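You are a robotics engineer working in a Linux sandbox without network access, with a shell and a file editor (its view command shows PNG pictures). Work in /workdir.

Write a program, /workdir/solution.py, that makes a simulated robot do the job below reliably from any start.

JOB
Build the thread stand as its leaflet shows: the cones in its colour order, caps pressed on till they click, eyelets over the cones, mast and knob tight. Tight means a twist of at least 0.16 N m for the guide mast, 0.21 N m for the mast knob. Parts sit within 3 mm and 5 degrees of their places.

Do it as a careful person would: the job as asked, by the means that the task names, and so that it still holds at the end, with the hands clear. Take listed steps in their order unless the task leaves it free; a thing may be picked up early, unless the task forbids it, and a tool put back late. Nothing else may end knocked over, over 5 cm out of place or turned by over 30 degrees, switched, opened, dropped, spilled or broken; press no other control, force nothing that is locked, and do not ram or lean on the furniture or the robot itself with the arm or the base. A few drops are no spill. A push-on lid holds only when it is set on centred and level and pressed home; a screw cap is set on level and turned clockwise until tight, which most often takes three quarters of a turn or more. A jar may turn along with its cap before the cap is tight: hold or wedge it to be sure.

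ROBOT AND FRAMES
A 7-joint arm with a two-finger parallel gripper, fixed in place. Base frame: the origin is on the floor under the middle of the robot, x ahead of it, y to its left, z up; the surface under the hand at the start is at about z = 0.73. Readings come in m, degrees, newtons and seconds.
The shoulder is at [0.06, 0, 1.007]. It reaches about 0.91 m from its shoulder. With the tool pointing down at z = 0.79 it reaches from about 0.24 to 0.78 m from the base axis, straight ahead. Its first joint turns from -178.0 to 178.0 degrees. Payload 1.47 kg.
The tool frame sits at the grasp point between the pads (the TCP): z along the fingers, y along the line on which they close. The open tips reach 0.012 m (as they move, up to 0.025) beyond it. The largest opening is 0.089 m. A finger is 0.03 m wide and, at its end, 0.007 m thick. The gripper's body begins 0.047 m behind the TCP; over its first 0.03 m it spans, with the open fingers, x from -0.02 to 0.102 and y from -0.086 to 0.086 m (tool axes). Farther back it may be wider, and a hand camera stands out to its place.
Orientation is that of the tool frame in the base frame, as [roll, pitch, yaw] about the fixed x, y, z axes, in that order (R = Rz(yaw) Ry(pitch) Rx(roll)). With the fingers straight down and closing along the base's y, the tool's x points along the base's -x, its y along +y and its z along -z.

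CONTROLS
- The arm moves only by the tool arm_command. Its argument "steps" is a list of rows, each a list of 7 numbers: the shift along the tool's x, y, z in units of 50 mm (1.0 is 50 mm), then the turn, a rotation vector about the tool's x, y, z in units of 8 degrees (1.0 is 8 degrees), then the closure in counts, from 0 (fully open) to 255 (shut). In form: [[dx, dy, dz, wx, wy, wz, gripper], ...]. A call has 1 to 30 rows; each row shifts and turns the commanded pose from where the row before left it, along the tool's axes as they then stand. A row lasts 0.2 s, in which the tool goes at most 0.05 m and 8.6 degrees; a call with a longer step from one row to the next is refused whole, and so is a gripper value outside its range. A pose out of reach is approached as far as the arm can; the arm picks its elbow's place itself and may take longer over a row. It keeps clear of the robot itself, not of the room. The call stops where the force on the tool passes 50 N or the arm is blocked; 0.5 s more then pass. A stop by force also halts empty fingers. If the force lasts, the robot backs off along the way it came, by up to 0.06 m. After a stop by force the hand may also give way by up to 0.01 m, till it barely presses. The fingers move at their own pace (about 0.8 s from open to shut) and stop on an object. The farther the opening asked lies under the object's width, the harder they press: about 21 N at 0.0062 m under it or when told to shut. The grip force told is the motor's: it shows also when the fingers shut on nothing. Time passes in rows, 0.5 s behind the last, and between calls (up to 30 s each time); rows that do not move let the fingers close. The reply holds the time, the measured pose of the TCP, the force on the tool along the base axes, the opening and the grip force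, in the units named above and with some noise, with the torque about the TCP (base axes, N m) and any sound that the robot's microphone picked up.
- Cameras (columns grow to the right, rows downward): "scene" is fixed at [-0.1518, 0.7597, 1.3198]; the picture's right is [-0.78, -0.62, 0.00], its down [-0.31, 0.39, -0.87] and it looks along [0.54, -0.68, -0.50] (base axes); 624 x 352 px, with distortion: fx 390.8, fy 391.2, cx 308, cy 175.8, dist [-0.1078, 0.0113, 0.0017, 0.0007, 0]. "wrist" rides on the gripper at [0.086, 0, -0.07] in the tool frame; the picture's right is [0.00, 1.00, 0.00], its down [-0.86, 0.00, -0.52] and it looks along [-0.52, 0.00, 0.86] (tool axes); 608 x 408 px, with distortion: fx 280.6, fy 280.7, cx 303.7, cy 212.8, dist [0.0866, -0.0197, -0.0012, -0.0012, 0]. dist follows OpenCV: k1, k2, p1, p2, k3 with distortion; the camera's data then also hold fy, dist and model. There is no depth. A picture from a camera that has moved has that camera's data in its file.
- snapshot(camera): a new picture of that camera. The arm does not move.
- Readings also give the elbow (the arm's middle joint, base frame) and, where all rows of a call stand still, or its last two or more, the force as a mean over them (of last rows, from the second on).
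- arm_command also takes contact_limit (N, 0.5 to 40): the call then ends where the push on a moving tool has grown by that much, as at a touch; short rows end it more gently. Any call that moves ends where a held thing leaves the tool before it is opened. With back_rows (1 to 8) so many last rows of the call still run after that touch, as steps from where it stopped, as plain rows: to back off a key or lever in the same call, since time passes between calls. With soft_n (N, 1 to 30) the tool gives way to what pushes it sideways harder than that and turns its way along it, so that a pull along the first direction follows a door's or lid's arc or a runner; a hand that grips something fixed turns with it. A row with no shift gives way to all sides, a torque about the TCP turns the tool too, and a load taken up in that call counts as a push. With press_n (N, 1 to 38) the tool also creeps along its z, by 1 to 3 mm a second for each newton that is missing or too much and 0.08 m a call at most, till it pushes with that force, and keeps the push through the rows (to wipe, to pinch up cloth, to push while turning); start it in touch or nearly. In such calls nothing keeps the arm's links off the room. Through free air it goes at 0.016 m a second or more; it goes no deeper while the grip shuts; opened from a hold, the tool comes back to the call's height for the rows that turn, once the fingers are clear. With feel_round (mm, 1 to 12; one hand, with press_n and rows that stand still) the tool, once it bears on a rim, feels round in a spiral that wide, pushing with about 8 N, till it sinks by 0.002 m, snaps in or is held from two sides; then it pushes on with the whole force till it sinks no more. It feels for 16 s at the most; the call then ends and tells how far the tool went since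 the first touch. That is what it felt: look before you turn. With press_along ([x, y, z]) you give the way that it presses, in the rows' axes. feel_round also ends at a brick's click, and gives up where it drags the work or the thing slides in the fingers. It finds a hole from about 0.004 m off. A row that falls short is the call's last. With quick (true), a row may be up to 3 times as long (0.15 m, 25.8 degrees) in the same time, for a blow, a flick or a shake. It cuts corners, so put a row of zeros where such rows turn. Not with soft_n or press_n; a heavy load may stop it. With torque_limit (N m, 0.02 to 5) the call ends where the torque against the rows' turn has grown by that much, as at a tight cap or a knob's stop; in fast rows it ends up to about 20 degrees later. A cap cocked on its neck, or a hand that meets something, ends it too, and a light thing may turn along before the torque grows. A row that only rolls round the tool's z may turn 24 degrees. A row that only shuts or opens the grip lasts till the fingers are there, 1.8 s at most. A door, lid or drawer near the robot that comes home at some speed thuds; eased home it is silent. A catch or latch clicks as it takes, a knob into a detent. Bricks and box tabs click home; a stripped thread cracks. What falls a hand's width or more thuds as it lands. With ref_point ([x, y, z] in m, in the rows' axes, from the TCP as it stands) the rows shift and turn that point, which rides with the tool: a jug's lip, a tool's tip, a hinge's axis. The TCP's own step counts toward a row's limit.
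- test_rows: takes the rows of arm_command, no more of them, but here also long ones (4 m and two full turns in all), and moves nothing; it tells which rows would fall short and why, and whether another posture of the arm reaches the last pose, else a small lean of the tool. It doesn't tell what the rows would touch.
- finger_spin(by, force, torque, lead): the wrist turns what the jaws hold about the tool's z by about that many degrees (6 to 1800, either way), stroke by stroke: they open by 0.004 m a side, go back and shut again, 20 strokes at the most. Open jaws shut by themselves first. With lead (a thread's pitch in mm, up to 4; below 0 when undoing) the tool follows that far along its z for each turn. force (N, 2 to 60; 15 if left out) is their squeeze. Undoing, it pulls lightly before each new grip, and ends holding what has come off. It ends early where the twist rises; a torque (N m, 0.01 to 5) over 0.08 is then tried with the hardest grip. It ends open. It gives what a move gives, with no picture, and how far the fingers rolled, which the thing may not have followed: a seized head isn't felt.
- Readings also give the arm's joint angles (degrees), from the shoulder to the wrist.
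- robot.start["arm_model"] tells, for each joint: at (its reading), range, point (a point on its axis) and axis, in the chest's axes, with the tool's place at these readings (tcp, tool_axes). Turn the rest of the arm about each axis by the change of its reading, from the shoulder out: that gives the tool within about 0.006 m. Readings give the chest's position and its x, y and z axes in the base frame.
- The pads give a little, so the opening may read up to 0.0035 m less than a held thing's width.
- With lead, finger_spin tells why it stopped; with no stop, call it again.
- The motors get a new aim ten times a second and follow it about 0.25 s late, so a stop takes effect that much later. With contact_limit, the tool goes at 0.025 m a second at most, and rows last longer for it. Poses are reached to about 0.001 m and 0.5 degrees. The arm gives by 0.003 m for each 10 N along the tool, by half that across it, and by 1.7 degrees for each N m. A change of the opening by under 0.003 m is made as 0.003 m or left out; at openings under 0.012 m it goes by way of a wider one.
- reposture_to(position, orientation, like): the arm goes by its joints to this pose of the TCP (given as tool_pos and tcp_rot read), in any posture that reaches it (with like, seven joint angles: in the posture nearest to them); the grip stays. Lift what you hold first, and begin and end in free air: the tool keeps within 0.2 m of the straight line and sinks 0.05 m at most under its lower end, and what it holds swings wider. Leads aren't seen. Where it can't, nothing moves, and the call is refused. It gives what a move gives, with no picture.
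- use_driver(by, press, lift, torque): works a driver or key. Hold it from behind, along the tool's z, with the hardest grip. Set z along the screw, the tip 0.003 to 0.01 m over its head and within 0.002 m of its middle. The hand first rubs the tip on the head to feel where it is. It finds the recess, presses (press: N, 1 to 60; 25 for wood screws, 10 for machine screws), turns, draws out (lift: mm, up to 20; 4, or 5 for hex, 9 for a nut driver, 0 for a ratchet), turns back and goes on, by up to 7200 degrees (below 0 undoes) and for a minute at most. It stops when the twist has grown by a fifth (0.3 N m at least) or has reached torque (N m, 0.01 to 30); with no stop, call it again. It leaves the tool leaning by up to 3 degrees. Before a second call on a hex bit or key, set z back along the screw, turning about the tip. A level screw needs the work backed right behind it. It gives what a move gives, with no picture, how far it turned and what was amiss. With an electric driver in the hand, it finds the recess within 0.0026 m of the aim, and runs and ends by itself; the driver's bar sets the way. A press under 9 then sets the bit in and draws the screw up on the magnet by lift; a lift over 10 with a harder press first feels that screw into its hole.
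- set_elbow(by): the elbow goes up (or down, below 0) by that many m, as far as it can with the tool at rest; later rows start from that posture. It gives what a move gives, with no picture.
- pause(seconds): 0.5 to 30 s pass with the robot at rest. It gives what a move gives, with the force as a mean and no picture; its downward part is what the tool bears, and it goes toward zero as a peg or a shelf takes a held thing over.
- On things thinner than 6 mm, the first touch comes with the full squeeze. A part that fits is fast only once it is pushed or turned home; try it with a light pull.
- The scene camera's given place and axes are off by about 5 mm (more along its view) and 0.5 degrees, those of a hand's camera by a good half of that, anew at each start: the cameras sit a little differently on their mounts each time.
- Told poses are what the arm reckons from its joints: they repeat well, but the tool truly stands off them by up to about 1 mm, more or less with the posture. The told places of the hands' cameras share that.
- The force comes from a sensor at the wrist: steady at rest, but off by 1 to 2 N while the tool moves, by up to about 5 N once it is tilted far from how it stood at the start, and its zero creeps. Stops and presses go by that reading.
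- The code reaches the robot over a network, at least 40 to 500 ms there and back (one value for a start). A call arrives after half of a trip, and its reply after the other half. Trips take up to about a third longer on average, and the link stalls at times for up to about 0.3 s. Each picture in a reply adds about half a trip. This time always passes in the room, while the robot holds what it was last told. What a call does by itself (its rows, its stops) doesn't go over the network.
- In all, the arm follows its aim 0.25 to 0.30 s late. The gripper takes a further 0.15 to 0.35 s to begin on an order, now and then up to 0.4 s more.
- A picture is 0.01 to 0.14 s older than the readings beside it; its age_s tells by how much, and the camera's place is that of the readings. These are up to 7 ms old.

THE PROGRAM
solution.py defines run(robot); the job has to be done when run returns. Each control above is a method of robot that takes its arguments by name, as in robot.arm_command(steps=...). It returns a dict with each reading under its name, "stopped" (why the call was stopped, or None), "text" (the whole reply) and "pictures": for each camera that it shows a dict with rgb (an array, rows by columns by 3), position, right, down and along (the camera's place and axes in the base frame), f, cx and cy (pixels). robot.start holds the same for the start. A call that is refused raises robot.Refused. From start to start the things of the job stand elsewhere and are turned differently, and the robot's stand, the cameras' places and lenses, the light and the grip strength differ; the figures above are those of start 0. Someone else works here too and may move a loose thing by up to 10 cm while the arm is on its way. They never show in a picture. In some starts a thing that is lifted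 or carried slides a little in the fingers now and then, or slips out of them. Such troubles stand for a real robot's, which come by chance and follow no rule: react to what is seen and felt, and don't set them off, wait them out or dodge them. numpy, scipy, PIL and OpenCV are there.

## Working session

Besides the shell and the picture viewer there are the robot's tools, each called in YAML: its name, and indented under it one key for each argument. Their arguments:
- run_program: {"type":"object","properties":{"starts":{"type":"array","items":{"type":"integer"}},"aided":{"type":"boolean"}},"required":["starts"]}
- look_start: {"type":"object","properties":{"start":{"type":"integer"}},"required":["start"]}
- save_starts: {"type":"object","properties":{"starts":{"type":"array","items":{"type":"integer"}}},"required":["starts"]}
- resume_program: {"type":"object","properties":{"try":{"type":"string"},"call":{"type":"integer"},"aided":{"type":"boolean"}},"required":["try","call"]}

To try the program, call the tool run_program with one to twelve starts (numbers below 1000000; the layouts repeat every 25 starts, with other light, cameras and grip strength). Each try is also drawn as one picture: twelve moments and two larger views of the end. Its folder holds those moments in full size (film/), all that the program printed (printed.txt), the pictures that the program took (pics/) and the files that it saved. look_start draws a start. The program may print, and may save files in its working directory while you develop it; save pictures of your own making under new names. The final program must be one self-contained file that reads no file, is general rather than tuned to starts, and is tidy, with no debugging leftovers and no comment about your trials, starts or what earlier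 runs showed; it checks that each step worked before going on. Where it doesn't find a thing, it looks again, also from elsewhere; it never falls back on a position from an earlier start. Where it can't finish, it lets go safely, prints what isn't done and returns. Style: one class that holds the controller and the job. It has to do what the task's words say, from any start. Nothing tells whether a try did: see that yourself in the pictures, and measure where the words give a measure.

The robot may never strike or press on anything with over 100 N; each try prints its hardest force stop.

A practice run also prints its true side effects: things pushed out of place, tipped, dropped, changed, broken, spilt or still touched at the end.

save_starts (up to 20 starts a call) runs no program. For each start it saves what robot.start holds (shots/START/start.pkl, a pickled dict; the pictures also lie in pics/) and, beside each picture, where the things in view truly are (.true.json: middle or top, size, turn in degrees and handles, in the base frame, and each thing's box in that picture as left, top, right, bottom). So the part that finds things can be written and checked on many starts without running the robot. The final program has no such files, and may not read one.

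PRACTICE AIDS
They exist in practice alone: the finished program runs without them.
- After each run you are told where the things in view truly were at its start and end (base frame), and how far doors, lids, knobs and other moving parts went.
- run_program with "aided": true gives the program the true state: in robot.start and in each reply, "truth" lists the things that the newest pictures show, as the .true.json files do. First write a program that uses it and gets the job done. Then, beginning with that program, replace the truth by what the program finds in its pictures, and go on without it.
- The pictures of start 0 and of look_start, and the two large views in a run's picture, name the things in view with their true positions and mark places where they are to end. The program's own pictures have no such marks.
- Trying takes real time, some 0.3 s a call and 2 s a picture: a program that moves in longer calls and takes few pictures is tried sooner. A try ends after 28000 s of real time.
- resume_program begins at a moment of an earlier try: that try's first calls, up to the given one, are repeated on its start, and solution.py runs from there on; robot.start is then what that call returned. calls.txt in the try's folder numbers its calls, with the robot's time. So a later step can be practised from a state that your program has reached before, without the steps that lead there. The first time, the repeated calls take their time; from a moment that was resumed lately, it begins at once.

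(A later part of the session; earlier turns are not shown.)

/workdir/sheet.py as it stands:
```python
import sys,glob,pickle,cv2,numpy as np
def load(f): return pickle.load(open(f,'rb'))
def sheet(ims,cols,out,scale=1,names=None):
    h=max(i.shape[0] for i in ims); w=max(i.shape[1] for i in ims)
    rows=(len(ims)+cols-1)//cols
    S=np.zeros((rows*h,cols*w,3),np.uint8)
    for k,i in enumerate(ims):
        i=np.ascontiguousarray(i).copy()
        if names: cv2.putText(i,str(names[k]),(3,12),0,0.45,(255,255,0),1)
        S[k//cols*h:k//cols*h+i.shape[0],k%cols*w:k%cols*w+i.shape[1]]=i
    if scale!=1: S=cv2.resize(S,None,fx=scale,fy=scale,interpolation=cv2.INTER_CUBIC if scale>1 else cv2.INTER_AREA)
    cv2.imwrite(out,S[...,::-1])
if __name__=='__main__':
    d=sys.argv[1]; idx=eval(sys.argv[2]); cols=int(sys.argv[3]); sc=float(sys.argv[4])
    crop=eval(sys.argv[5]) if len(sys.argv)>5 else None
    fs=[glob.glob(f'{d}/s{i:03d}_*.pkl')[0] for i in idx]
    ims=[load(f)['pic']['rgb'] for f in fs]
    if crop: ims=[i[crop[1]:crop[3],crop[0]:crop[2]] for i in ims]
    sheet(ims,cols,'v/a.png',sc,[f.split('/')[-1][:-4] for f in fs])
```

```bash
cd /workdir && cat src/c_arm.py tv.py; cat runs/011_start20/log.txt | cut -c1-220
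```

```text
# ---------------------------------------------------------------- the arm

def tool_axes(bearing, lean):
    """Orientations in which the camera looks along a bearing and the hand leans the same way."""
    return turned(np.multiply.outer(bearing, UP)) @ turned(np.multiply.outer(lean, [0.0, 1.0, 0.0])) @ TOOL_DOWN


def to_polar(positions, rotations):
    """Tool poses as radius, azimuth, height, the camera's bearing against the azimuth, and the lean (x, y)."""
    arm = positions - SHOULDER
    swing = facing(-rotations[..., 2])
    bearing = heading(-(np.swapaxes(swing, -1, -2) @ rotations)[..., 0])
    return np.stack([np.hypot(arm[..., 0], arm[..., 1]), heading(arm), arm[..., 2], (bearing - heading(arm)) % 360,
                     *rotation_vector(swing).T[:2]], -1)


def from_polar(rows):
    radius, azimuth, height, wrist, lean_x, lean_y = rows.T
    return (SHOULDER + radius[:, None] * level_axes(azimuth) + height[:, None] * UP,
            turned(np.c_[lean_x, lean_y, 0 * lean_x]) @ tool_axes(azimuth + wrist, 0.0))


def arm_frames(arm, joints):
    """For rows of joint angles: a point on each joint's axis, these axes, and the tool's poses."""
    shift, rotation = np.zeros((len(joints), 3)), np.tile(np.eye(3), (len(joints), 1, 1))
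    points, axes = [], []
    for point, axis, change in zip(arm.points, arm.axes, (joints - arm.at).T):
        points.append(shift + rotation @ point)
        axes.append(rotation @ axis)
        rotation = rotation @ turned(change[:, None] * axis)
        shift = points[-1] - rotation @ point
    return np.stack(points, 1), np.stack(axes, 1), (shift + rotation @ arm.tool[0], rotation @ arm.tool[1])


def solve_arm(arm, positions, rotations):
    """Joint angles for tool poses with the elbow up, the joints' places, and which poses are well within reach."""
    polar = to_polar(positions, rotations)
    joints = np.array([0, 10, 0, 100, 0, 70, 180.0]) + np.outer(polar[:, 1], np.eye(7)[0]) - np.outer(polar[:, 3], np.eye(7)[6])
    for _ in range(16):
        points, axes, (tcp, tool) = arm_frames(arm, joints)
        miss = np.c_[(positions - tcp) / 300, np.radians(rotation_vector(rotations @ tool.transpose(0, 2, 1)))]
        effect = np.concatenate([np.cross(axes, tcp[:, None] - points) / 300, axes], 2)
        effect[:, 2] = 0
        step = effect @ np.linalg.solve(effect.transpose(0, 2, 1) @ effect + 1e-3 * np.eye(6), miss[..., None])
        joints += np.degrees(step[..., 0]).clip(-20, 20)
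    within = ((joints > arm.ranges[:, 0] + 6) & (joints < arm.ranges[:, 1] - 6)).all(1)
    return joints, points, within & (np.abs(miss).max(1) < 0.003) & (joints[:, 3] > 38) & (joints[:, 5] > 20)


# ---------------------------------------------------------------- the fixed things

def match_base(views):
    """The base's pose from two of its holes and its outline, or None."""
    z = TABLE_Z + MAT_THICKNESS + BASE_THICKNESS
    positions, rotations = [], []
    for view in views:
        dots = on_level(view, dark_dots(view, z, 12.2), z)
        for first, second in np.argwhere(np.abs(np.linalg.norm(dots[:, None] - dots, axis=-1) - 76) < 7):
            rotation = turned(UP * (heading(dots[first] - dots[second]) - 90))
            positions += [dots[first] - rotation @ hole for hole in HOLES[:3]]
            rotations += [rotation] * 3
    if not positions:
        return None
    positions, rotations = np.array(positions), np.array(rotations)
    best = np.argmax(match(BASE, positions, rotations, views, 2.5)[0] + match(PLATE, positions, rotations, views, 5)[0])
    pose = climb(BASE, (positions[best], rotations[best]), views, [1.5, 1.5, 4, 0, 0, 1])
    outline, shown = match(PLATE, pose[0][None], pose[1][None], views, 4)
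    return pose if quality(BASE, pose, views) > 0.8 and shown[0] > 330 and outline[0] > 0.4 * shown[0] else None


def match_mat(base, views):
    """Points on the mat's top, from the four edges round the base."""
    centre, distances, reaches = np.array([-55, 0, -BASE_THICKNESS]), np.arange(100, 520.0), []
    for rotation in spun(base, [0, 90, 180, 270])[1]:
        support, _ = match(MAT_EDGE, placed(base, centre) + distances[:, None] * rotation[:, 0],
                           np.tile(rotation, (len(distances), 1, 1)), views)
        reaches.append(distances[np.convolve(support, [1, 2, 3, 2, 1], 'same').argmax()])
    return placed(base, box_points(centre - [*reaches[2:], 0], centre + [*reaches[:2], 0], 1.4))


def match_leaflet(base, views):
    grid = np.stack(np.meshgrid(np.arange(80, 240, 8), np.arange(-160, 161, 10), np.arange(-24, 25, 3)), -1).reshape(-1, 3)
    positions = placed(base, np.c_[grid[:, :2], np.full(len(grid), -BASE_THICKNESS - MAT_THICKNESS)])
    rotations = turned(grid[:, 2:] * UP) @ base[1]
    best = match(LEAFLET, positions, rotations, views, 5)[0].argmax()
    return climb(LEAFLET, (positions[best], rotations[best]), views, [5, 5, 0, 0, 0, 2])


def read_colours(leaflet, view):
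    """The cones' colours from left to right in the leaflet's picture, or None where it is not plain to see."""
    pixels = project(view, placed(leaflet, LEAFLET_CONES))
    free = sample(view.free, pixels, cv2.INTER_NEAREST) > 0
    sideways = {colour: LEAFLET_CONES[free & (sample(layer(view, colour)[..., 3], pixels) > 1.5), 1] for colour in COLOURS}
    if min(len(ys) for ys in sideways.values()) < 40:
        return None
    order = sorted(COLOURS, key=lambda colour: -np.median(sideways[colour]))
    return order if np.all(np.abs(np.diff([np.median(sideways[colour]) for colour in order]) + 19) < 7) else None
import pickle,glob,sys,time,os,types
import numpy as np,cv2
np.set_printoptions(precision=2,suppress=True,linewidth=170)
for f in sorted(glob.glob('/workdir/src/*.py')): exec(compile(open(f).read(),f,'exec'))
from sheet import sheet
I0=(np.zeros(3),np.eye(3))
def load(d,mount=I0):
    V=[]
    for f in sorted(glob.glob(d+'/s[0-9]*.pkl')):
        x=pickle.load(open(f,'rb')); r=x['r']
        if x['pic']['rgb'].shape[1]==624 and x['pic']['rgb'].shape[0]==352: continue
        tool=(np.array(r['tool_pos'])*1000,Rotation.from_euler('xyz',r['tcp_rot'],degrees=True).as_matrix())
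        v=make_view(x['pic'],tool,r['opening']*1000,mount); v.name=f.split('/')[-1][:-4]; v.truth=x['truth']; V.append(v)
    return V
def draw(v,items,sc=2,crop=None):
    im=cv2.resize(v.rgb.astype(np.uint8),None,fx=sc,fy=sc,interpolation=cv2.INTER_CUBIC)
    for sh,p in items:
        P,N,L,K=contour(sh,p[0][None],p[1][None],v.eye)
        for u,l,k in zip(project(v,P[0]),L[0],K):
            if l>0 and np.abs(u).max()<2000: cv2.circle(im,tuple(np.round((u+0.5)*sc-0.5).astype(int).tolist()),1 if sc>1 else 0,[(0,255,0),(255,255,0),(255,0,255),(0,255,255),(255,255,255)][k],-1)
    if crop is not None:
        c,r=crop; u=((project(v,c)+0.5)*sc).astype(int); im=cv2.copyMakeBorder(im,r,r,r,r,0); u=np.clip(u,0,np.array(im.shape[1::-1])-2*r); im=im[u[1]:u[1]+2*r,u[0]:u[0]+2*r]
    return im
def truebase(truth):
    g=[t for t in truth if t['name']=='thread guide'][0]; R=turned(UP*(g['yaw']+90))
    return np.r_[np.array(g['centre'][:2])*1000,765]+R@[139.5,0,0],R
def mv(m): return np.r_[m[0],Rotation.from_matrix(m[1]).as_rotvec(degrees=True)]
def loadrun(d,idx=None):
    S=pickle.load(open(f'/workdir/runs/{d}/snaps.pk','rb')); V=[]
    for n,x in enumerate(S):
        if idx is not None and n not in idx: continue
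        pic=dict(x['pic'],rgb=cv2.imread(f'/workdir/runs/{d}/p{n:03d}.png')[...,::-1].copy())
        v=make_view(pic,x['tool'],x['opening'],x['mount']); v.n=n; v.truth=x['truth']; v.parts=x['parts']; v.base=x['base']; v.opening=x['opening']; V.append(v)
    return V
   3 c2  . reposture_to [ 443.2  235.5 1099.6] F [ 0.1 -0.7 -0.1] Tz -0.01 o88.9
   5 c4  snap 0 [ 452.2  241.5 1090.6] wrist 270 J [ 21  -3  10 100   1  83 -90]
   8 c6  snap 1 [ 451.3  240.8 1090.4] wrist 180 J [ 19  -4  12 100   1  83  -1]
  13 c9  snap 2 [ 305.9  427.9 1074.1] wrist 254 J [ 33   3  28  96  -1  81 -73]
  16 c12  snap 3 [ 467.   294.4 1078.4] wrist 279 J [  17    7   15   91    8   85 -104]
  20 c14  snap 4 [ 606.8  248.3 1078.8] wrist 200 J [ 18  13   6  87   4  66 -23]
  24 c17  snap 5 [ 396.   461.5 1077.7] wrist 171 J [38  6 18 96 -5 63 13]
  27 c19  snap 6 [ 184.3  675.1 1077.4] wrist 145 J [ 72  40  22  47 -24  84  44]
  31 c21  snap 7 [ 208.5  555.8 1079.7] wrist 60 J [ 73  28   9  61 -13  98 125]
  31 c21  calib mount [-1.9  1.7  1.3  0.2  0.1 -0.1] base [387.2 458.1 764.2] 45.01 q 1.00
  31 c21  locate cpu 42.6
  31 c21     red [172.3 625.5 792.9] err [-0.7 -0.5  1.9] tilt 0.0/0 q1.00
  31 c21     yellow [168.5 766.2 789.3] err [-1.5  2.2 -1.7] tilt 0.0/0 q0.87
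  31 c21     blue [236.5 695.3 794.8] err [-0.5 -1.7  3.8] tilt 0.0/0 q0.87
  31 c21     green [104.4 694.6 789.8] err [-1.6  1.6 -1.2] tilt 0.0/0 q0.81
  31 c21     cap [207.7 552.9 747.6] err [ 0.7  0.9 -0.4] tilt 7.7/0 q1.00
  31 c21     cap [ 45.2 555.3 748.2] err [1.2 1.3 0.2] tilt 1.9/0 q1.00
  31 c21     cap [ 54.9 638.5 747.7] tilt 7.1 q1.00
  31 c21     cap [145.7 570.9 748. ] err [ 0.7 -0.1  0. ] tilt 3.1/0 q1.00
  31 c21     knob [651.8  90.5 741.5] tilt 10.5 q0.74
  31 c21     guide [289.3 359.2 760.4] err [ 1.3  0.2 -0.6] tilt 0.0/0 q0.97
  31 c21     mast [293.8 647.7 844.1] tilt 0.0 q0.87
  31 c21     seat [556.8 289.5 751.6] err [0.8 1.5 0.6] tilt 3.2/0 q1.00
  31 c21     seat [523.9  42.4 750. ] err [ 0.9 -1.6 -1. ] tilt 3.2/0 q1.00
  31 c21     seat [716.9 205.2 750.3] err [ 1.9 -0.8 -0.7] tilt 2.6/0 q1.00
  31 c21     seat [693.8 327.8 746. ] err [ 1.8  0.8 -3. ] tilt 12.5/15 q0.98
  31 c21     pin [609.2 331.5 809.3] err [-0.8  0.5 -0.7] tilt 0.0/0 q0.90
  31 c21     pin [577.7 363.4 810.3] err [0.7 0.4 0.3] tilt 0.0/0 q0.89
  31 c21     pin [641.2 299.4 807.3] err [-0.8  1.4 -2.7] tilt 0.0/0 q0.89
  31 c21     pin [674.4 265.5 809.2] err [-0.6 -0.5 -0.8] tilt 0.0/0 q0.92
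  65 c24  snap 8 [393.5 435.8 880.8] wrist 52 J [ 46  14   2 118  26  40 104]
  71 c27   . 13r [396.  466.7 788.7] F [-0.1 -0.7 -0.4] Tz 0.01 o0.0 stopped in row 9: TOUCH
  73 c28  base z 765.1999999999999
  81 c31  snap 9 [365.8 468.3 882.3] wrist 278 J [ 43  24  24 104 -35  60 -71]
  81 c31  calib mount [-1.9  0.7  0.3 -0.   0.1 -0.1] base [387.1 458.1 765.2] 45.03 q 1.00
  81 c31  colours ['red', 'yellow', 'blue', 'green']
  81 c31  === STEP mast [60.  0.  0.] real 143 cpu 48
  81 c31    plan mast cost 0.8 pick [688.2  70.2 905.8 278.4  -0.2  -0.3] place [622.2  53.6 931.7 311.5   0.   -0. ] lift 0.0 lean -0 open 43 cpu 0.1
  85 c34    snap 10 [294.5 648.1 949.8] wrist 278 J [ 60  57  30  36 -25  90 -91]
  85 c34    examine mast True [10] [296.9 646.  843.4] tilt 0.0 q0.79 cpu 0.3
  85 c34    plan mast cost 0.7 pick [688.   69.9 906.9 279.    0.   -0. ] place [622.2  53.6 931.7 311.5   0.   -0. ] lift 0.0 lean 0 open 43 cpu 0.1
  90 c36    . 10r [297.  646.4 907.7] F [-0.2 -0.5 -0.7] Tz 0.01 o42.9
  93 c38   took mast o26.0 grasp [ -0.2  -0.  167. ]
  96 c41   snap 11 [429.8 502.4 984.5] wrist 311 J [  32   35   34   71  -19   80 -121]
  96 c41   hold mast moved [-1.5  0.4 -0.4] [-0.  -0.4 -0. ] [430.7 502.7 920.9] tilt 0.4 q0.76 sh0.68
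  96 c41   aim [429.6 500.5 765.2] off(tool) -0.11 -0.08
 101 c44   . 6r [429.6 500.2 944.3] F [-0.4 -0.4 -0.4] Tz 0.0 o26.0 stopped in row 6: TOUCH
 101 c44   peck mast miss off(tool) -0.18 0.35 over rim 0.5
 104 c46   . 4r [428.9 499.7 944.2] F [ 0.1 -0.1 -0.6] Tz 0.01 o26.0 stopped in row 4: TOUCH
 104 c46   peck mast miss off(tool) 0.56 -0.09 over rim 0.4
 108 c50   . 4r [429.3 499.7 944.4] F [ 0.1 -0.8  0.1] Tz 0.01 o26.0 stopped in row 4: TOUCH
 108 c50   peck mast miss off(tool) -0.13 -0.41 over rim 0.6
 112 c54   . 4r [430.8 500.3 944.4] F [-0.3 -0.3 -0.5] Tz 0.0 o26.0 stopped in row 4: TOUCH
 112 c54   peck mast miss off(tool) -1.38 0.35 over rim 0.6
 116 c57   . 4r [428.5 500.4 944.4] F [ 0.1 -0.6 -0.3] Tz 0.01 o26.0 stopped in row 4: TOUCH
 116 c57   peck mast miss off(tool) 0.61 0.35 over rim 0.6
 119 c60   . 4r [430.4 500.  944.5] F [ 0.  -0.6 -0.3] Tz 0.01 o26.0 stopped in row 4: TOUCH
 119 c60   peck mast miss off(tool) -0.96 0.08 over rim 0.7
 123 c63   . 4r [429.  499.8 944.1] F [-0.5 -0.4 -0.3] Tz 0.01 o26.0 stopped in row 4: TOUCH
 123 c63   peck mast miss off(tool) 0.46 -0.29 over rim 0.3
 126 c66   . 4r [429.3 501.1 944.3] F [-0.4 -0.4 -0.2] Tz 0.02 o26.0 stopped in row 4: TOUCH
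 126 c66   peck mast miss off(tool) 0.33 1.27 over rim 0.5
 130 c69   . 4r [430.7 499.6 944.4] F [-0.5 -0.2 -0.1] Tz 0.0 o26.0 stopped in row 4: TOUCH
 130 c69   peck mast miss off(tool) -1.22 -0.34 over rim 0.6
 133 c72   . 4r [429.9 499.2 944.5] F [-0.1 -0.2 -0.4] Tz 0.01 o26.0 stopped in row 4: TOUCH
 133 c72   peck mast miss off(tool) -0.39 -0.67 over rim 0.7
 136 c75   . 4r [429.8 501.2 944.2] F [-0.3 -0.3 -0.3] Tz 0.01 o26.0 stopped in row 4: TOUCH
 136 c75   peck mast miss off(tool) -0.46 1.04 over rim 0.4
 141 c79   . 4r [428.9 499.  944.4] F [-0.6 -0.3 -0.3] Tz 0.01 o26.0 stopped in row 4: TOUCH
 141 c79   peck mast miss off(tool) 0.62 -1.08 over rim 0.6
 144 c82   . 3r [428.9 500.1 944.1] F [ 0.  -0.7  0. ] Tz 0.0 o26.0 stopped in row 3: TOUCH
 144 c82   peck mast miss off(tool) 0.24 0.02 over rim 0.3
 147 c84   . 4r [428.4 499.7 944.3] F [ 0.  -0.2 -0.4] Tz 0.01 o26.0 stopped in row 4: TOUCH
 147 c84   peck mast miss off(tool) 1.06 -0.04 over rim 0.5
 150 c87   . 4r [430.3 499.4 944.2] F [-0.2 -0.5 -0.3] Tz 0.0 o26.0 stopped in row 4: TOUCH
 150 c87   peck mast miss off(tool) -0.80 -0.80 over rim 0.4
 153 c89   . 4r [430.4 499.1 944.3] F [ 0.  -0.3 -0.5] Tz 0.01 o26.0 stopped in row 4: TOUCH
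 153 c89   peck mast miss off(tool) -1.17 -0.82 over rim 0.5
 154 c90   PRINT Trying again, as the mast would not go on.
 155 c91   . 30r [430.3 499.1 944.3] F [ 0.1 -0.2 -0.1] Tz 0.0 o26.0 stopped in row 3: TOUCH
 158 c93   RECOVER mast [430.1 498.8 947.1]
 161 c96    snap 12 [403.  510.1 990.6] wrist 282 J [ 35  32  30  73 -16  79 -94]
 165 c98    snap 13 [447.1 522.3 990.4] wrist 180 J [47 39 12 58 -8 83  3]
 170 c100    snap 14 [448.2 475.7 990.3] wrist 78 J [ 54  29  -4  74   2  77 101]
 170 c100    locate cpu 7.3
 170 c100       red [173.6 626.4 792.3] err [0.6 0.4 1.3] tilt 0.1/0 q0.95
 170 c100       yellow [169.8 764.5 790.9] err [-0.2  0.5 -0.1] tilt 0.1/0 q0.37
 170 c100       blue [237.1 697.2 792.3] err [0.1 0.2 1.3] tilt 0.2/0 q0.90
 170 c100       green [106.3 693.6 791.3] err [0.3 0.6 0.3] tilt 0.1/0 q0.48
 170 c100       cap [206.9 552.7 747.8] err [-0.1  0.7 -0.2] tilt 7.6/0 q0.93
 170 c100       cap [ 43.9 555.  748.3] err [-0.1  1.   0.3] tilt 1.8/0 q1.00
 170 c100       cap [ 55.  638.6 748. ] tilt 7.0 q0.58
 170 c100       cap [144.9 571.3 748.2] err [-0.1  0.3  0.2] tilt 3.1/0 q0.90
 170 c100       knob [653.8  88.4 742.1] tilt 10.5 q0.37
 170 c100       guide [288.5 359.3 761.1] err [0.5 0.3 0.1] tilt 0.2/0 q0.86
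 170 c100       mast [317.6 417.1 764.9] tilt 98.8 q0.91
 170 c100       seat [556.4 289.2 752.8] err [0.4 0.2 1.8] tilt 2.5/0 q0.85
 170 c100       seat [523.9  43.2 751.6] err [ 0.9 -0.8  0.6] tilt 2.8/0 q0.73
 170 c100       seat [715.8 206.2 752.2] err [0.8 0.2 1.2] tilt 2.2/0 q0.76
 170 c100       seat [692.7 327.3 748.9] err [ 0.7  0.3 -0.1] tilt 12.9/15 q0.88
 170 c100       pin [610.2 331.2 809.8] err [ 0.2  0.2 -0.2] tilt 0.3/0 q0.71
 170 c100       pin [577.7 363.6 809.9] err [ 0.7  0.6 -0.1] tilt 0.2/0 q0.77
 170 c100       pin [642.8 298.8 806.2] err [ 0.8  0.8 -3.8] tilt 0.2/0 q0.64
 170 c100       pin [674.  266.8 808.6] err [-1.   0.8 -1.4] tilt 0.1/0 q0.66
 180 c103    snap 15 [326.7 406.8 970.3] wrist 77 J [ 58   3  -1 112   0  64 103]
 184 c105    snap 16 [324.5 428.6 971.2] wrist 180 J [ 53   6   5 109   0  65   0]
 184 c105    examine mast True [15, 16] [316.2 417.2 763.6] tilt 100.0 q0.85 cpu 0.2
 184 c105    plan mast none cpu 0.1
 184 c105    plan mast cost 22.6 pick [457.7  64.6 769.  119.2   2.6 -39.9] place [458.6  34.1 901.  325.9   0.  -60. ] lift 0.0 lean -60 open 43 cpu 0.5
 190 c108    snap 17 [257.1 412.9 813.5] wrist 119 J [ 63  12  15 136 -70  45 131]
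 190 c108    examine mast True [15, 16, 17] [316.2 417.2 763.8] tilt 100.0 q0.90 cpu 0.2
 190 c108    plan mast none cpu 0.1
 190 c108    plan mast cost 21.5 pick [457.7  64.5 769.  119.3   2.7 -39.9] place [458.7  34.  901.  326.    0.  -60. ] lift 0.0 lean -60 open 43 cpu 0.5
 195 c110    . 11r [257.6 413.9 769.2] F [ 0.  -0.1 -0.7] Tz 0.02 o42.9
 199 c112   took mast o26.0 grasp [130.7  -0.   93.5]
 206 c115   snap 18 [440.7 256.9 936.2] wrist 326 J [  48  -12   -2  150 -101   40  -49]
 206 c115   hold mast moved [-0.4  0.7 -0.4] [-0.1 -0.1  0.2] [456.3 257.2 879.8] tilt 0.3 q0.91 sh0.72
 210 c117   . 9r [440.3 256.4 898.9] F [-0.1 -0.4 -0.6] Tz 0.03 o26.0 stopped in row 9: TOUCH
 213 c119   RECOVER mast [456.1 256.4 739.5]
 218 c122    snap 19 [435.1 276.5 990.2] wrist 282 J [  56   -2  -19  115    0   67 -101]
 222 c124    snap 20 [480.5 271.4 989.7] wrist 180 J [ 52   5 -20 107   2  68  -1]
 226 c126    snap 21 [465.9 229.  990.5] wrist 79 J [ 49  -2 -20 115  -1  67 102]
 226 c126    locate cpu 5.5
 226 c126       red [173.6 626.4 792.3] err [0.6 0.4 1.3] tilt 0.1/0 q1.00
 226 c126       yellow [169.8 764.5 790.9] err [-0.2  0.5 -0.1] tilt 0.1/0 q0.60
 226 c126       blue [237.1 697.2 792.3] err [0.1 0.2 1.3] tilt 0.2/0 q0.74
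 226 c126       green [106.3 693.6 791.3] err [0.3 0.6 0.3] tilt 0.1/0 q0.33
 226 c126       cap [206.9 552.7 747.8] err [-0.1  0.7 -0.2] tilt 7.6/0 q0.94
 226 c126       cap [ 43.9 555.  748.3] err [-0.1  1.   0.3] tilt 1.8/0 q0.00
 226 c126       cap [ 55.  638.6 748. ] tilt 7.0 q0.81
 226 c126       cap [144.9 571.3 748.2] err [-0.1  0.3  0.2] tilt 3.1/0 q0.94
 226 c126       knob [653.8  88.4 742.1] tilt 10.5 q0.73
 226 c126       guide [288.5 359.3 761.1] err [0.5 0.3 0.1] tilt 0.2/0 q0.89
 226 c126       mast [456.1 257.4 842.6] tilt 0.0 q0.90
 226 c126       seat [556.4 289.2 752.8] err [0.4 0.2 1.8] tilt 2.5/0 q1.00
 226 c126       seat [523.9  43.2 751.6] err [ 0.9 -0.8  0.6] tilt 2.8/0 q0.95
 226 c126       seat [715.8 206.2 752.2] err [0.8 0.2 1.2] tilt 2.2/0 q0.91
 226 c126       seat [692.7 327.3 748.9] err [ 0.7  0.3 -0.1] tilt 12.9/15 q0.53
 226 c126       pin [610.2 331.2 809.8] err [ 0.2  0.2 -0.2] tilt 0.3/0 q0.86
 226 c126       pin [577.7 363.6 809.9] err [ 0.7  0.6 -0.1] tilt 0.2/0 q0.87
 226 c126       pin [642.8 298.8 806.2] err [ 0.8  0.8 -3.8] tilt 0.2/0 q0.72
 226 c126       pin [674.  266.8 808.6] err [-1.   0.8 -1.4] tilt 0.1/0 q0.68
 226 c126    plan mast cost 0.2 pick [472.3  33.  906.1  78.4   0.    0. ] place [622.2  53.6 931.7 311.5   0.   -0. ] lift 0.0 lean 0 open 43 cpu 0.1
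 235 c129    snap 22 [455.4 256.8 950.9] wrist 78 J [ 50   2 -17 118   1  61 101]
 235 c129    examine mast True [22] [456.4 256.9 842.8] tilt 0.0 q0.83 cpu 0.1
 235 c129    plan mast cost 0.2 pick [472.4  32.9 906.3  78.7   0.   -0. ] place [622.2  53.6 931.7 311.5   0.   -0. ] lift 0.0 lean 0 open 43 cpu 0.1
 239 c131    . 11r [456.3 256.5 906.1] F [ 0.  -0.3 -0.8] Tz 0.01 o42.9
 242 c133   took mast o25.5 grasp [  0.1   0.  166.5]
 252 c137   snap 23 [430.5 501.4 983.2] wrist 311 J [  44   32   14   72   -8   77 -127]
 252 c137   hold mast moved [-1.1  0.4  0. ] [-0.1 -0.4 -0. ] [430.8 501.8 919.6] tilt 0.4 q0.89 sh0.83
 252 c137   aim [429.7 500.5 765.2] off(tool) -0.21 -0.14
 255 c139   . 6r [429.9 499.6 940.2] F [ 0.1 -0.3 -2. ] Tz 0.02 o25.5
 257 c140   . 4r [429.6 500.3 936.3] F [-0.2  0.2 -2.7] Tz 0.01 o25.5 stopped in row 3: TOUCH
 257 c140   peck mast ON off(tool) -0.31 0.51 over rim -7.5
 260 c141   . 11r [429.5 500.1 935.3] F [-0.8 -0.8 -1.6] Tz 0.01 o25.3
 269 c146   . 11r [429.2 500.9 934.6] F [-1.7 -0.5 -1. ] Tz -0.02 o25.3
 279 c151   . 11r [429.2 501.  933.5] F [-1.6  0.  -0.6] Tz -0.03 o25.5
 288 c156   . 11r [429.3 501.1 932.5] F [-2.  -0.8 -0.4] Tz 0.03 o26.0
 298 c161   . 11r [429.5 501.1 931. ] F [-2.2 -0.1 -0.7] Tz 0.04 o26.0
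 306 c166   . 11r [429.2 499.7 930.8] F [ 1.1  0.1 -0.9] Tz -0.17 o25.3 stopped in row 7: the torque grew by the amount asked
 318 c167   . finger_spin [429.1 499.4 930.9] F [-0.1 -0.1 -0.7] Tz 0.01 o38.5 fingers rolled: 1.0 strokes: 2 stopped: the twist at the wrist rose to the torque asked for
 320 c169   snap 24 [429.2 499.2 976.1] wrist 191 J [ 57  30  -5  74   3  76 -12]
 320 c169   sits mast True [429.5 500.6 868.2] tilt 0.0 q0.83
 320 c169  === STEP pin [  0. 114.   0.] real 609 cpu 67
 320 c169    plan pin cost 1.0 pick [642.3  31.  843.3 134.9  -0.    0.3] place [592.4  65.4 849.7 139.6  -0.   -0. ] lift 0.0 lean -0 open 29 cpu 0.2
 326 c173    snap 25 [609.7 330.9 913.6] wrist 135 J [ 45  39 -20  73  14  71  38]
 326 c173    examine pin True [25] [610.7 331.5 811.1] err [0.7 0.5 1.1] tilt 0.0/0 q0.81 cpu 0.0
 326 c173    plan pin cost 0.1 pick [642.8  31.  844.6 133.7  -0.    0. ] place [592.4  65.4 849.7 129.6  -0.   -0. ] lift 0.0 lean 0 open 29 cpu 0.2
 331 c175    . 15r [610.2 331.4 844.3] F [-0.1 -0.3 -0.8] Tz 0.02 o28.4
 334 c177   took pin o12.1 grasp [  0.3  -0.  104.7]
 336 c178   . 8r [ 609.6  331.  1077.3] F [-0.3 -0.5 -1. ] Tz 0.02 o12.1 out of reach, approached as far as the arm can: row 8 (row 8: the arm is stretched; short by 0.014 m and 0.0 degrees)
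 342 c181   snap 26 [306.8 538.  909.6] wrist 130 J [72 26 -9 92  4 62 48]
 342 c181   hold pin moved [-1.6 -0.4 -0.2] [ 0.1 -0.5  0. ] [306.1 538.2 876.1] err [0.1 0.2 1.1] tilt 0.6/0 q1.00 sh0.79
 342 c181   aim [306.5 539.  745.2] off(tool) 0.18 -0.25
 346 c183   . 6r [307.2 539.5 868.3] F [-1.1 -1.3  0.4] Tz 0.01 o12.1
 348 c184   . 6r [307.4 539.  849.9] F [-0.4 -0.7 -0.4] Tz 0.0 o12.1 stopped in row 6: TOUCH
 348 c184   peck pin ON off(tool) 0.45 -0.04 over rim -19.8
 350 c187   snap 27 [307.4 539.6 894.3] wrist 130 J [72 27 -8 92  4 60 48]
 350 c187   sits pin True [306.4 538.7 816.2] err [-0.6  0.7  1.2] tilt 0.0/0 q0.89
 350 c187  === STEP pin [ 0. 38.  0.] real 670 cpu 68
 350 c187    plan pin cost 1.6 pick [632.6  35.1 843.4 124.4  -0.1  -0.2] place [570.4  58.2 849.7 166.8  -0.   -0. ] lift 0.0 lean -0 open 29 cpu 0.2
 357 c191    snap 28 [577.1 363.9 914.5] wrist 125 J [ 48  36 -19  77  12  69  49]
 357 c191    examine pin True [28] [578.2 363.8 811.2] err [ 1.2 -0.2  1.2] tilt 0.0/0 q0.84 cpu 0.0
 357 c191    plan pin cost 1.6 pick [633.2  35.1 844.7 122.7   0.   -0. ] place [570.4  58.2 849.7 166.8  -0.   -0. ] lift 0.0 lean 0 open 29 cpu 0.2
 363 c193    . 16r [578.1 363.6 843.8] F [ 0.  -0.4 -0.4] Tz 0.01 o28.8
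 365 c195   took pin o12.1 grasp [  0.    0.  103.8]
 372 c199   snap 29 [359.9 485.2 909.7] wrist 167 J [62 22 -4 98  2 60 12]
 372 c199   hold pin moved [-1.4  0.1 -0.2] [-0.1 -0.5 -0. ] [359.4 484.7 877.1] err [0.4 0.7 1.1] tilt 0.4/0 q1.00 sh0.75
 372 c199   aim [360.2 485.2 745.2] off(tool) 0.15 -0.14
 376 c201   . 6r [360.9 485.5 867.3] F [-0.1 -0.4 -1.1] Tz 0.02 o12.1 stopped in row 6: TOUCH
 376 c201   peck pin miss off(tool) 0.03 0.17 over rim -1.5
 378 c203   . 2r [360.8 484.8 863.7] F [ 0.2  0.3 -1.2] Tz 0.02 o12.1
 380 c204   . 6r [361.2 485.1 848.9] F [ 0.1 -0.2 -0.7] Tz 0.01 o12.1 stopped in row 6: TOUCH
 380 c204   peck pin ON off(tool) 1.08 0.49 over rim -18.4
 383 c207   snap 30 [360.6 485.1 893.8] wrist 166 J [ 61  23  -3 100   1  57  13]
 383 c207   sits pin False [360.2 485.  816.2] err [0.2 1.  1.2] tilt 0.0/0 q0.84
 388 c210   snap 31 [352.7 493.1 952.8] wrist 74 J [ 70  21 -12  93   5  67 103]
 392 c212   snap 32 [353.6 475.7 953.2] wrist 180 J [59 18 -1 97  0 66  0]
 392 c212   sits pin True [360.2 485.  816.2] err [0.2 1.  1.2] tilt 0.0/0 q0.86
 392 c212  === STEP pin [  0. -38.   0.] real 736 cpu 69
 392 c212    plan pin cost 2.0 pick [655.   27.1 839.7 141.6   0.1   0.1] place [557.9  50.6 849.7 174.4  -0.   -0. ] lift 0.0 lean -0 open 29 cpu 0.2
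 399 c216    snap 33 [642.3 299.  910.1] wrist 142 J [ 38  41 -16  69  12  72  32]
 399 c216    examine pin True [33] [643.3 299.  811.2] err [1.3 1.  1.2] tilt 0.0/0 q0.85 cpu 0.0
 399 c216    plan pin cost 1.4 pick [655.5  27.1 844.7 140.8   0.   -0. ] place [557.9  50.6 849.7 174.4  -0.   -0. ] lift 0.0 lean 0 open 29 cpu 0.2
 404 c218    . 15r [643.5 299.6 844. ] F [-0.6 -0.4 -0.5] Tz 0.01 o28.4
 407 c220   took pin o11.7 grasp [ -0.1   0.  103.9]
 411 c224   snap 34 [413.9 431.7 909. ] wrist 174 J [ 54  20  -4 101   1  59   5]
 411 c224   hold pin moved [-1.5  0.3 -0.2] [-0.1 -0.5 -0. ] [413.3 431.  876.3] err [0.3 1.  1.3] tilt 0.4/0 q1.00 sh0.75
 411 c224   aim [414.2 431.5 745.2] off(tool) 0.31 -0.03
 416 c227   . 6r [414.2 432.2 865.6] F [-0.5 -1.  -0.6] Tz 0.02 o11.7
 418 c228   . 6r [414.6 432.6 849.4] F [-0.6 -0.5 -0.3] Tz 0.02 o11.7 stopped in row 6: TOUCH
 418 c228   peck pin ON off(tool) 1.10 0.16 over rim -19.5
 421 c231   snap 35 [414.7 432.2 894.5] wrist 174 J [ 55  20  -5 103   2  56   4]
 421 c231   sits pin False [414.  431.3 816.2] err [-0.   0.3  1.2] tilt 0.0/0 q0.86
 428 c235   snap 36 [410.  441.6 953.1] wrist 59 J [ 66  19 -17  95   6  66 117]
 435 c239   snap 37 [406.6 421.9 952.9] wrist 180 J [ 52  15  -2 100   1  65   0]
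 435 c239   sits pin True [414.  431.3 816.2] err [-0.   0.3  1.2] tilt 0.0/0 q0.81
 435 c239  === STEP pin [   0. -114.    0.] real 807 cpu 70
 435 c239    plan pin cost 0.1 pick [669.5  23.5 842.1 178.9  -0.1  -0. ] place [555.7  42.8 849.7 182.2  -0.   -0. ] lift 0.0 lean -0 open 29 cpu 0.2
 440 c242    snap 38 [673.8 267.  913.3] wrist 179 J [ 31  46 -13  60   9  75  -3]
 440 c242    examine pin True [38] [675.8 267.1 811.2] err [0.8 1.1 1.2] tilt 0.0/0 q0.83 cpu 0.0
 440 c242    plan pin cost 0.1 pick [671.2  23.5 844.7 178.1  -0.   -0. ] place [555.7  42.8 849.7 182.2  -0.   -0. ] lift 0.0 lean -0 open 29 cpu 0.2
 445 c244    . 15r [676.2 267.9 844.8] F [-0.5 -0.6 -0.5] Tz 0.02 o28.4
 448 c246   took pin o12.1 grasp [ -0.6   0.  104.4]
 452 c249   snap 39 [467.7 377.5 910.9] wrist 182 J [ 49  19  -7 102   3  59  -4]
 452 c249   hold pin moved [-1.5  0.1 -0.2] [-0.1 -0.5 -0. ] [466.7 376.4 877.7] err [0.7 0.4 1.7] tilt 0.6/0 q0.88 sh0.70
 452 c249   aim [467.9 377.8 745.2] off(tool) 0.26 -0.07
 456 c252   . 5r [468.8 377.8 867. ] F [-0.2 -0.6 -0.9] Tz 0.02 o12.1
 458 c253   . 6r [468.9 378.  849.4] F [-0.3 -0.4 -0.2] Tz 0.01 o12.1 stopped in row 6: TOUCH
 458 c253   peck pin ON off(tool) 0.30 0.12 over rim -20.0
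 461 c256   snap 40 [468.5 378.3 894.7] wrist 182 J [ 48  20  -6 104   3  56  -4]
 461 c256   sits pin False [467.7 377.6 816.2] err [0.7 0.6 1.2] tilt 0.0/0 q0.85
 466 c259   snap 41 [477.  372.1 951.8] wrist 286 J [  35   18    8   97   -2   65 -104]
 470 c261   snap 42 [459.3 369.3 954.1] wrist 180 J [ 47  15  -5 101   2  65  -1]
 470 c261   sits pin True [467.7 377.6 816.2] err [0.7 0.6 1.2] tilt 0.0/0 q0.71
 470 c261  PRINT The thread stand is built.
 472 c262  END real 862 cpu 71
```

```bash
cd /workdir && for s in 0 8; do echo == $s; grep -E "calib|base z|STEP|hold|aim|peck|PRINT|examine|took|sits|snap" runs/011_start$s/log.txt | cut -c1-150 | grep -v "snap [0-9] " | head -90; done
```

```text
== 0
  26 c17  calib mount [-1.9  0.3 -3.7 -0.1 -0.3  0.2] base [497.3  50.4 763.9] 0.04 q 1.00
  70 c24  base z 764.7
  78 c27  calib mount [-2.  -0.1 -4.4 -0.2 -0.3  0.2] base [497.4  50.3 764.7] 0.06 q 1.00
  78 c27  === STEP mast [60.  0.  0.] real 139 cpu 50
  84 c30    examine mast False [8] [582.4 234.9 842.5] tilt 0.0 q0.55 cpu 0.3
  84 c30   PRINT Trying again, as the mast is not where it was.
  94 c36    snap 10 [608.8 246.6 990.3] wrist 180 J [ 34  26 -13  79   6  76  -4]
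  99 c38    snap 11 [587.5 206.1 989.9] wrist 78 J [ 47  20 -31  90  11  72  95]
 110 c41    snap 12 [566.  250.  951.6] wrist 74 J [ 50  21 -28  95  10  66  99]
 110 c41    examine mast True [12] [565.6 249.9 842.2] tilt 0.0 q0.85 cpu 0.1
 118 c45   took mast o25.5 grasp [  0.3   0.  166.3]
 126 c48   snap 13 [557.1  50.9 982.8] wrist 314 J [  20    5  -14  108    2   67 -135]
 126 c48   hold mast moved [-1.  -1.2  0. ] [ 0.3 -0.3  0. ] [557.   50.3 919.5] tilt 0.3 q0.90 sh0.83
 126 c48   aim [556.9  50.2 764.7] off(tool) 0.27 -0.32
 135 c54   peck mast ON off(tool) -0.39 0.05 over rim -7.3
 200 c83   snap 14 [556.9  50.5 974.2] wrist 202 J [ 20   6 -15 109   2  65 -23]
 200 c83   sits mast True [557.4  50.3 867.7] tilt 0.0 q0.82
 200 c83  === STEP pin [  0. 114.   0.] real 374 cpu 60
 206 c87    snap 15 [ 565.6 -150.7  914.1] wrist 256 J [  2  15 -20 109   5  58 -80]
 206 c87    examine pin True [15] [ 564.7 -152.5  810.7] err [-0.3 -1.5  0.7] tilt 0.0/0 q0.68 cpu 0.0
 215 c91   took pin o11.9 grasp [ -0.2  -0.  104.2]
 223 c95   snap 16 [497.8 163.5 909.9] wrist 259 J [ 20   3   1 123  -1  54 -79]
 223 c95   hold pin moved [ 1.  -0.2  0.1] [ 0.   0.3 -0. ] [497.6 163.6 876.6] err [ 0.6 -1.4  0.6] tilt 0.1/0 q0.79 sh0.76
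 223 c95   aim [497.3 164.1 744.7] off(tool) -0.15 0.03
 228 c97   peck pin miss off(tool) 0.40 0.13 over rim -0.1
 230 c99   peck pin miss off(tool) -0.64 0.38 over rim -1.0
 236 c103   peck pin ON off(tool) -0.54 -0.70 over rim -20.1
 239 c106   snap 17 [496.6 163.4 894.1] wrist 260 J [ 19   4   2 124   0  51 -80]
 239 c106   sits pin True [497.2 164.3 815.7] err [0.2 0.3 0.7] tilt 0.0/0 q0.80
 239 c106  === STEP pin [ 0. 38.  0.] real 445 cpu 61
 246 c110    snap 18 [ 565.8 -196.9  914. ] wrist 259 J [ -6  18 -16 104   6  60 -83]
 246 c110    examine pin True [18] [ 563.9 -199.3  812. ] err [-1.1 -2.3  2. ] tilt 4.0/0 q0.84 cpu 0.0
 255 c114   took pin o11.9 grasp [  0.6   0.  104.5]
 262 c118   snap 19 [497.6  87.9 909. ] wrist 279 J [ 13   0  -1 128   0  53 -99]
 262 c118   hold pin moved [0.5 0.2 0. ] [-0.1  0.1  0. ] [497.4  88.9 875.5] err [ 1.4 -2.1  2.5] tilt 0.4/4 q0.76 sh0.59
 262 c118   aim [497.2  87.9 744.7] off(tool) -0.26 -0.18
 266 c120   peck pin miss off(tool) 0.35 0.11 over rim 2.0
 267 c121   peck pin miss off(tool) -0.62 0.10 over rim -0.1
 271 c124   peck pin miss off(tool) 0.44 -0.15 over rim -0.1
 273 c126   peck pin miss off(tool) 0.49 0.29 over rim 0.0
 278 c130   peck pin miss off(tool) -0.15 -0.58 over rim -0.1
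 282 c133   peck pin miss off(tool) -0.99 1.14 over rim 0.1
 284 c135   peck pin miss off(tool) -0.23 1.10 over rim -0.1
 287 c137   peck pin miss off(tool) -0.35 0.84 over rim 0.1
 293 c142   peck pin miss off(tool) 0.75 -0.14 over rim 0.0
 297 c146   peck pin miss off(tool) -0.11 0.18 over rim 0.1
 301 c149   peck pin miss off(tool) -1.46 -0.20 over rim -0.2
 304 c152   peck pin miss off(tool) 0.48 -1.73 over rim -0.1
 308 c155   peck pin miss off(tool) 0.50 -0.02 over rim -0.1
 312 c158   peck pin miss off(tool) -0.97 -0.66 over rim 0.0
 315 c161   peck pin miss off(tool) 0.72 -1.22 over rim -0.1
 319 c164   peck pin miss off(tool) 0.81 1.16 over rim -0.1
 320 c165   PRINT Trying again, as the pin would not go on.
 328 c171    snap 20 [485.1 115.1 990.2] wrist 281 J [  14   -6    1  120    0   66 -101]
 334 c174    snap 21 [527.1  95.6 999.7] wrist 180 J [  9   0   2 111   0  68   0]
 338 c176    snap 22 [496.2  59.8 999.5] wrist 79 J [  5  -7   3 119   1  68 101]
 344 c179    snap 23 [499.6  14.  945.6] wrist 75 J [  1  -4   0 125   0  59 105]
 351 c183    snap 24 [502.8  16.8 945.2] wrist 180 J [  6  -4  -4 125   0  59   0]
 351 c183    examine pin True [23, 24] [498.8  18.3 771. ] err [-0.2  0.3  1. ] tilt 90.0/90 q0.89 cpu 0.1
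 357 c186    snap 25 [498.2 -14.8 838.9] wrist 272 J [  -1   12  -14  127   39   57 -131]
 357 c186    examine pin True [23, 24, 25] [498.6  18.1 771.1] err [-0.4  0.1  1.1] tilt 90.0/90 q0.92 cpu 0.1
 365 c190   took pin o11.9 grasp [79.   0.  72.2]
 371 c193   snap 26 [476.   96.  908.6] wrist 327 J [ -20  -20   45  156 -103   27  -39]
 371 c193   hold pin moved [-0.1  0.   0. ] [-0.1 -0.1  0.1] [497.5  88.  875. ] err [-2.5  1.   0. ] tilt 0.2/2 q0.78 sh0.69
 371 c193   aim [496.3  89.2 744.6] off(tool) 0.65 0.50
 378 c197   peck pin miss off(tool) -0.44 -0.69 over rim -1.3
 381 c200   peck pin miss off(tool) -0.40 0.51 over rim 0.3
 385 c203   peck pin miss off(tool) 0.20 0.10 over rim 0.2
 389 c206   peck pin miss off(tool) -0.47 -0.30 over rim 0.1
 394 c211   peck pin miss off(tool) -0.47 0.05 over rim 0.1
 399 c215   peck pin miss off(tool) -0.09 -0.33 over rim -0.0
 406 c220   peck pin ON off(tool) -0.13 0.53 over rim -19.6
 409 c223   snap 27 [476.5  96.9 893.4] wrist 327 J [ -19  -15   45  155 -106   32  -35]
 409 c223   sits pin False [497.3  88.3 815.7] err [0.3 0.3 0.7] tilt 0.0/0 q0.91
 414 c226   snap 28 [502.2  78.3 952.5] wrist 286 J [   8   -3    2  123    0   60 -107]
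 421 c230   snap 29 [485.3  85.5 952.5] wrist 180 J [  3  -6   8 126   1  60  -1]
 421 c230   sits pin True [497.3  88.3 815.7] err [0.3 0.3 0.7] tilt 0.0/0 q0.78
 421 c230  === STEP pin [  0. -38.   0.] real 782 cpu 66
 429 c234    snap 30 [ 565.9 -288.1  910.8] wrist 146 J [-19  25 -13  94   6  62  30]
 429 c234    examine pin True [30] [ 565.6 -288.9  810.5] err [0.6 0.1 0.5] tilt 0.0/0 q0.84 cpu 0.0
 438 c238   took pin o11.9 grasp [  0.3  -0.  104.2]
 442 c240   PRINT Trying again, as the pin slipped out of the fingers.
 451 c245    snap 31 [490.6 -15.9 988.6] wrist 79 J [ -9  -8   6 122   1  66 100]
 457 c249    snap 32 [526.   12.8 989.4] wrist 180 J [ -3  -2   4 115   0  67   0]
 463 c252    snap 33 [ 488.8   40.6 1000.1] wrist 281 J [   3   -9    2  121    0   68 -102]
 469 c255    snap 34 [649.1 -67.7 911.1] wrist 284 J [  -4   26   -3   91    1   62 -105]
 474 c257    snap 35 [651.3 -71.2 910.2] wrist 180 J [  8  28 -18  90   9  64  -6]
 474 c257    examine pin True [34, 35] [651.7 -69.8 736.8] err [0.7 0.2 0.8] tilt 90.0/90 q0.94 cpu 0.1
== 8
  22 c17  calib mount [-1.2  0.6 -3.2  0.1 -0.2  0.1] base [547.8  99.8 763.9] 0.04 q 1.00
  63 c24  base z 764.9
  71 c27  calib mount [-1.5 -0.1 -4.1 -0.1 -0.1  0.1] base [547.4  99.9 764.9] -0.01 q 1.00
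  71 c27  === STEP mast [60.  0.  0.] real 126 cpu 43
  76 c30    examine mast True [8] [614.4 300.5 842.8] tilt 0.0 q0.72 cpu 0.1
  82 c34   took mast o26.0 grasp [ -0.3   0.  167. ]
  86 c37   hold mast moved [-1.6  0.7  0.1] [-0.4 -0.4 -0. ] [607.3  99.1 920.2] tilt 0.5 q0.90 sh0.77
  86 c37   aim [607.   99.4 764.9] off(tool) 0.10 -0.59
  91 c41   peck mast ON off(tool) -0.43 1.55 over rim -7.1
 153 c70   snap 10 [606.6 100.2 975.4] wrist 197 J [  5  16   6  95  -2  69 -15]
 153 c70   sits mast True [607.4  99.9 867.9] tilt 0.0 q0.80
 153 c70  === STEP pin [  0. 114.   0.] real 299 cpu 44
 159 c74    snap 11 [ 614.9 -101.4  915.1] wrist 250 J [-12  20   2  99  -1  60 -69]
 159 c74    examine pin True [11] [ 613.9 -103.7  810.9] err [-1.1 -2.7  0.9] tilt 0.0/0 q0.61 cpu 0.0
 166 c78   took pin o12.0 grasp [ -0.1  -0.  103.2]
 174 c82   snap 12 [547.5 214.5 910.2] wrist 256 J [  7  16  18 108  -6  57 -72]
 174 c82   hold pin moved [0.5 0.3 0. ] [-0.1  0.2  0. ] [547.7 214.9 878. ] err [ 0.7 -2.1  1. ] tilt 0.5/0 q0.75 sh0.63
 174 c82   aim [547.7 213.9 744.9] off(tool) -0.04 0.30
 179 c87   peck pin miss off(tool) -0.12 0.33 over rim -0.1
 181 c89   peck pin miss off(tool) 0.29 0.30 over rim 0.1
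 184 c92   peck pin miss off(tool) 0.27 -0.24 over rim -0.0
 186 c94   peck pin miss off(tool) 0.05 -0.05 over rim 0.1
 188 c96   peck pin miss off(tool) 0.18 -0.23 over rim 0.1
 193 c100   peck pin ON off(tool) -1.37 -0.29 over rim -20.1
 195 c103   snap 13 [547.3 213.2 893.4] wrist 256 J [  7  17  18 109  -6  56 -72]
 195 c103   sits pin True [547.4 213.9 815.9] err [ 0.4 -0.1  0.9] tilt 0.0/0 q0.84
 195 c103  === STEP pin [ 0. 38.  0.] real 373 cpu 45
 202 c107    snap 14 [ 615.4 -193.9  910.1] wrist 261 J [-19  26   0  92   0  63 -81]
 202 c107    examine pin False [14] [ 613.  -197.9  811. ] err [-2.  -4.9  1. ] tilt 0.0/0 q0.56 cpu 0.2
 202 c107   PRINT Trying again, as the pin is not where it was.
 209 c112    snap 15 [ 610.7 -234.4  989.4] wrist 288 J [ -32   30    5   72   11   83 -114]
 212 c114    snap 16 [ 639.7 -207.   989.8] wrist 180 J [-11  30 -13  73   7  78  -4]
 216 c116    snap 17 [ 596.3 -222.6  989.7] wrist 78 J [  1  23 -30  86  12  74  95]
 221 c119    snap 18 [ 615.3 -193.   914.7] wrist 75 J [  3  28 -27  92  14  64  97]
 221 c119    examine pin True [18] [ 618.1 -189.1  811.1] err [3.1 3.9 1.1] tilt 0.0/0 q0.76 cpu 0.0
 229 c123   took pin o12.0 grasp [  0.2   0.  104.1]
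 235 c127   snap 19 [547.7 136.8 908.7] wrist 94 J [ 24  10  -8 114   2  55  84]
 235 c127   hold pin moved [ 0.3 -0.2  0. ] [ 0.   0.1 -0. ] [548.3 136.5 875.6] err [-0.7  3.5  1.6] tilt 0.4/0 q0.88 sh0.67
 235 c127   aim [547.6 137.9 744.9] off(tool) 0.07 -0.19
 238 c129   peck pin miss off(tool) 0.01 0.19 over rim 0.1
 241 c131   peck pin miss off(tool) -0.07 -0.16 over rim 0.2
 243 c133   peck pin miss off(tool) 0.03 -0.45 over rim 0.1
 246 c136   peck pin miss off(tool) 0.74 -0.15 over rim 0.3
 249 c139   peck pin miss off(tool) -0.59 0.07 over rim 0.2
 252 c142   peck pin miss off(tool) 0.38 0.82 over rim 0.1
 256 c147   peck pin miss off(tool) -1.10 0.31 over rim 0.2
 259 c150   peck pin miss off(tool) 0.00 -0.67 over rim 0.4
 262 c153   peck pin miss off(tool) -0.62 1.02 over rim 0.3
 267 c158   peck pin miss off(tool) -1.03 -1.43 over rim 0.2
 269 c160   peck pin miss off(tool) 0.04 -0.76 over rim 0.1
 272 c163   peck pin miss off(tool) -1.06 -0.95 over rim 0.2
 275 c166   peck pin miss off(tool) 0.57 0.39 over rim 0.2
 278 c169   peck pin miss off(tool) 0.75 -1.07 over rim 0.3
 280 c171   peck pin miss off(tool) 0.92 -0.55 over rim 0.4
 283 c174   peck pin miss off(tool) -0.41 -0.71 over rim 0.4
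 284 c175   PRINT Trying again, as the pin would not go on.
 291 c181    snap 20 [ 548.9  110.2 1000.4] wrist 78 J [ 22   5 -10 106   1  69 101]
 295 c183    snap 21 [ 576.   147.5 1000.3] wrist 180 J [17 12 -1 97  0 72  0]
 300 c186    snap 22 [533.8 164.6 990.3] wrist 282 J [  13    5    7  107   -1   68 -101]
 308 c191    snap 23 [ 764.9 -114.   904.8] wrist 243 J [-11  51  -4  54  18  70 -73]
 311 c193    snap 24 [748.3 -74.5 904.2] wrist 180 J [ 10  38 -22  81  18  49 -10]
 311 c193    examine pin False [23, 24] [790.8 -79.  733.6] tilt 88.6 q0.25 cpu 0.0
 311 c193   PRINT Trying again, as the pin is not where it was.
 320 c198    snap 25 [ 714.6 -115.7  975.3] wrist 83 J [  0  45 -30  56  36  86  81]
 325 c201    snap 26 [706.3 -26.5 988.8] wrist 180 J [ 16  24 -23  88  12  55  -7]
 329 c203    snap 27 [728.6  -1.  990.2] wrist 298 J [   0   46    0   46    0   88 -118]
 335 c207    snap 28 [628.4  92.  985.5] wrist 240 J [ 16  20  -9  88   3  72 -62]
 338 c209    snap 29 [628.9  90.1 987.1] wrist 180 J [ 22  21 -16  87   6  73  -4]
 338 c209    examine pin True [28, 29] [626.4 100.5 831.8] tilt 1.8 q0.71 cpu 0.4
```

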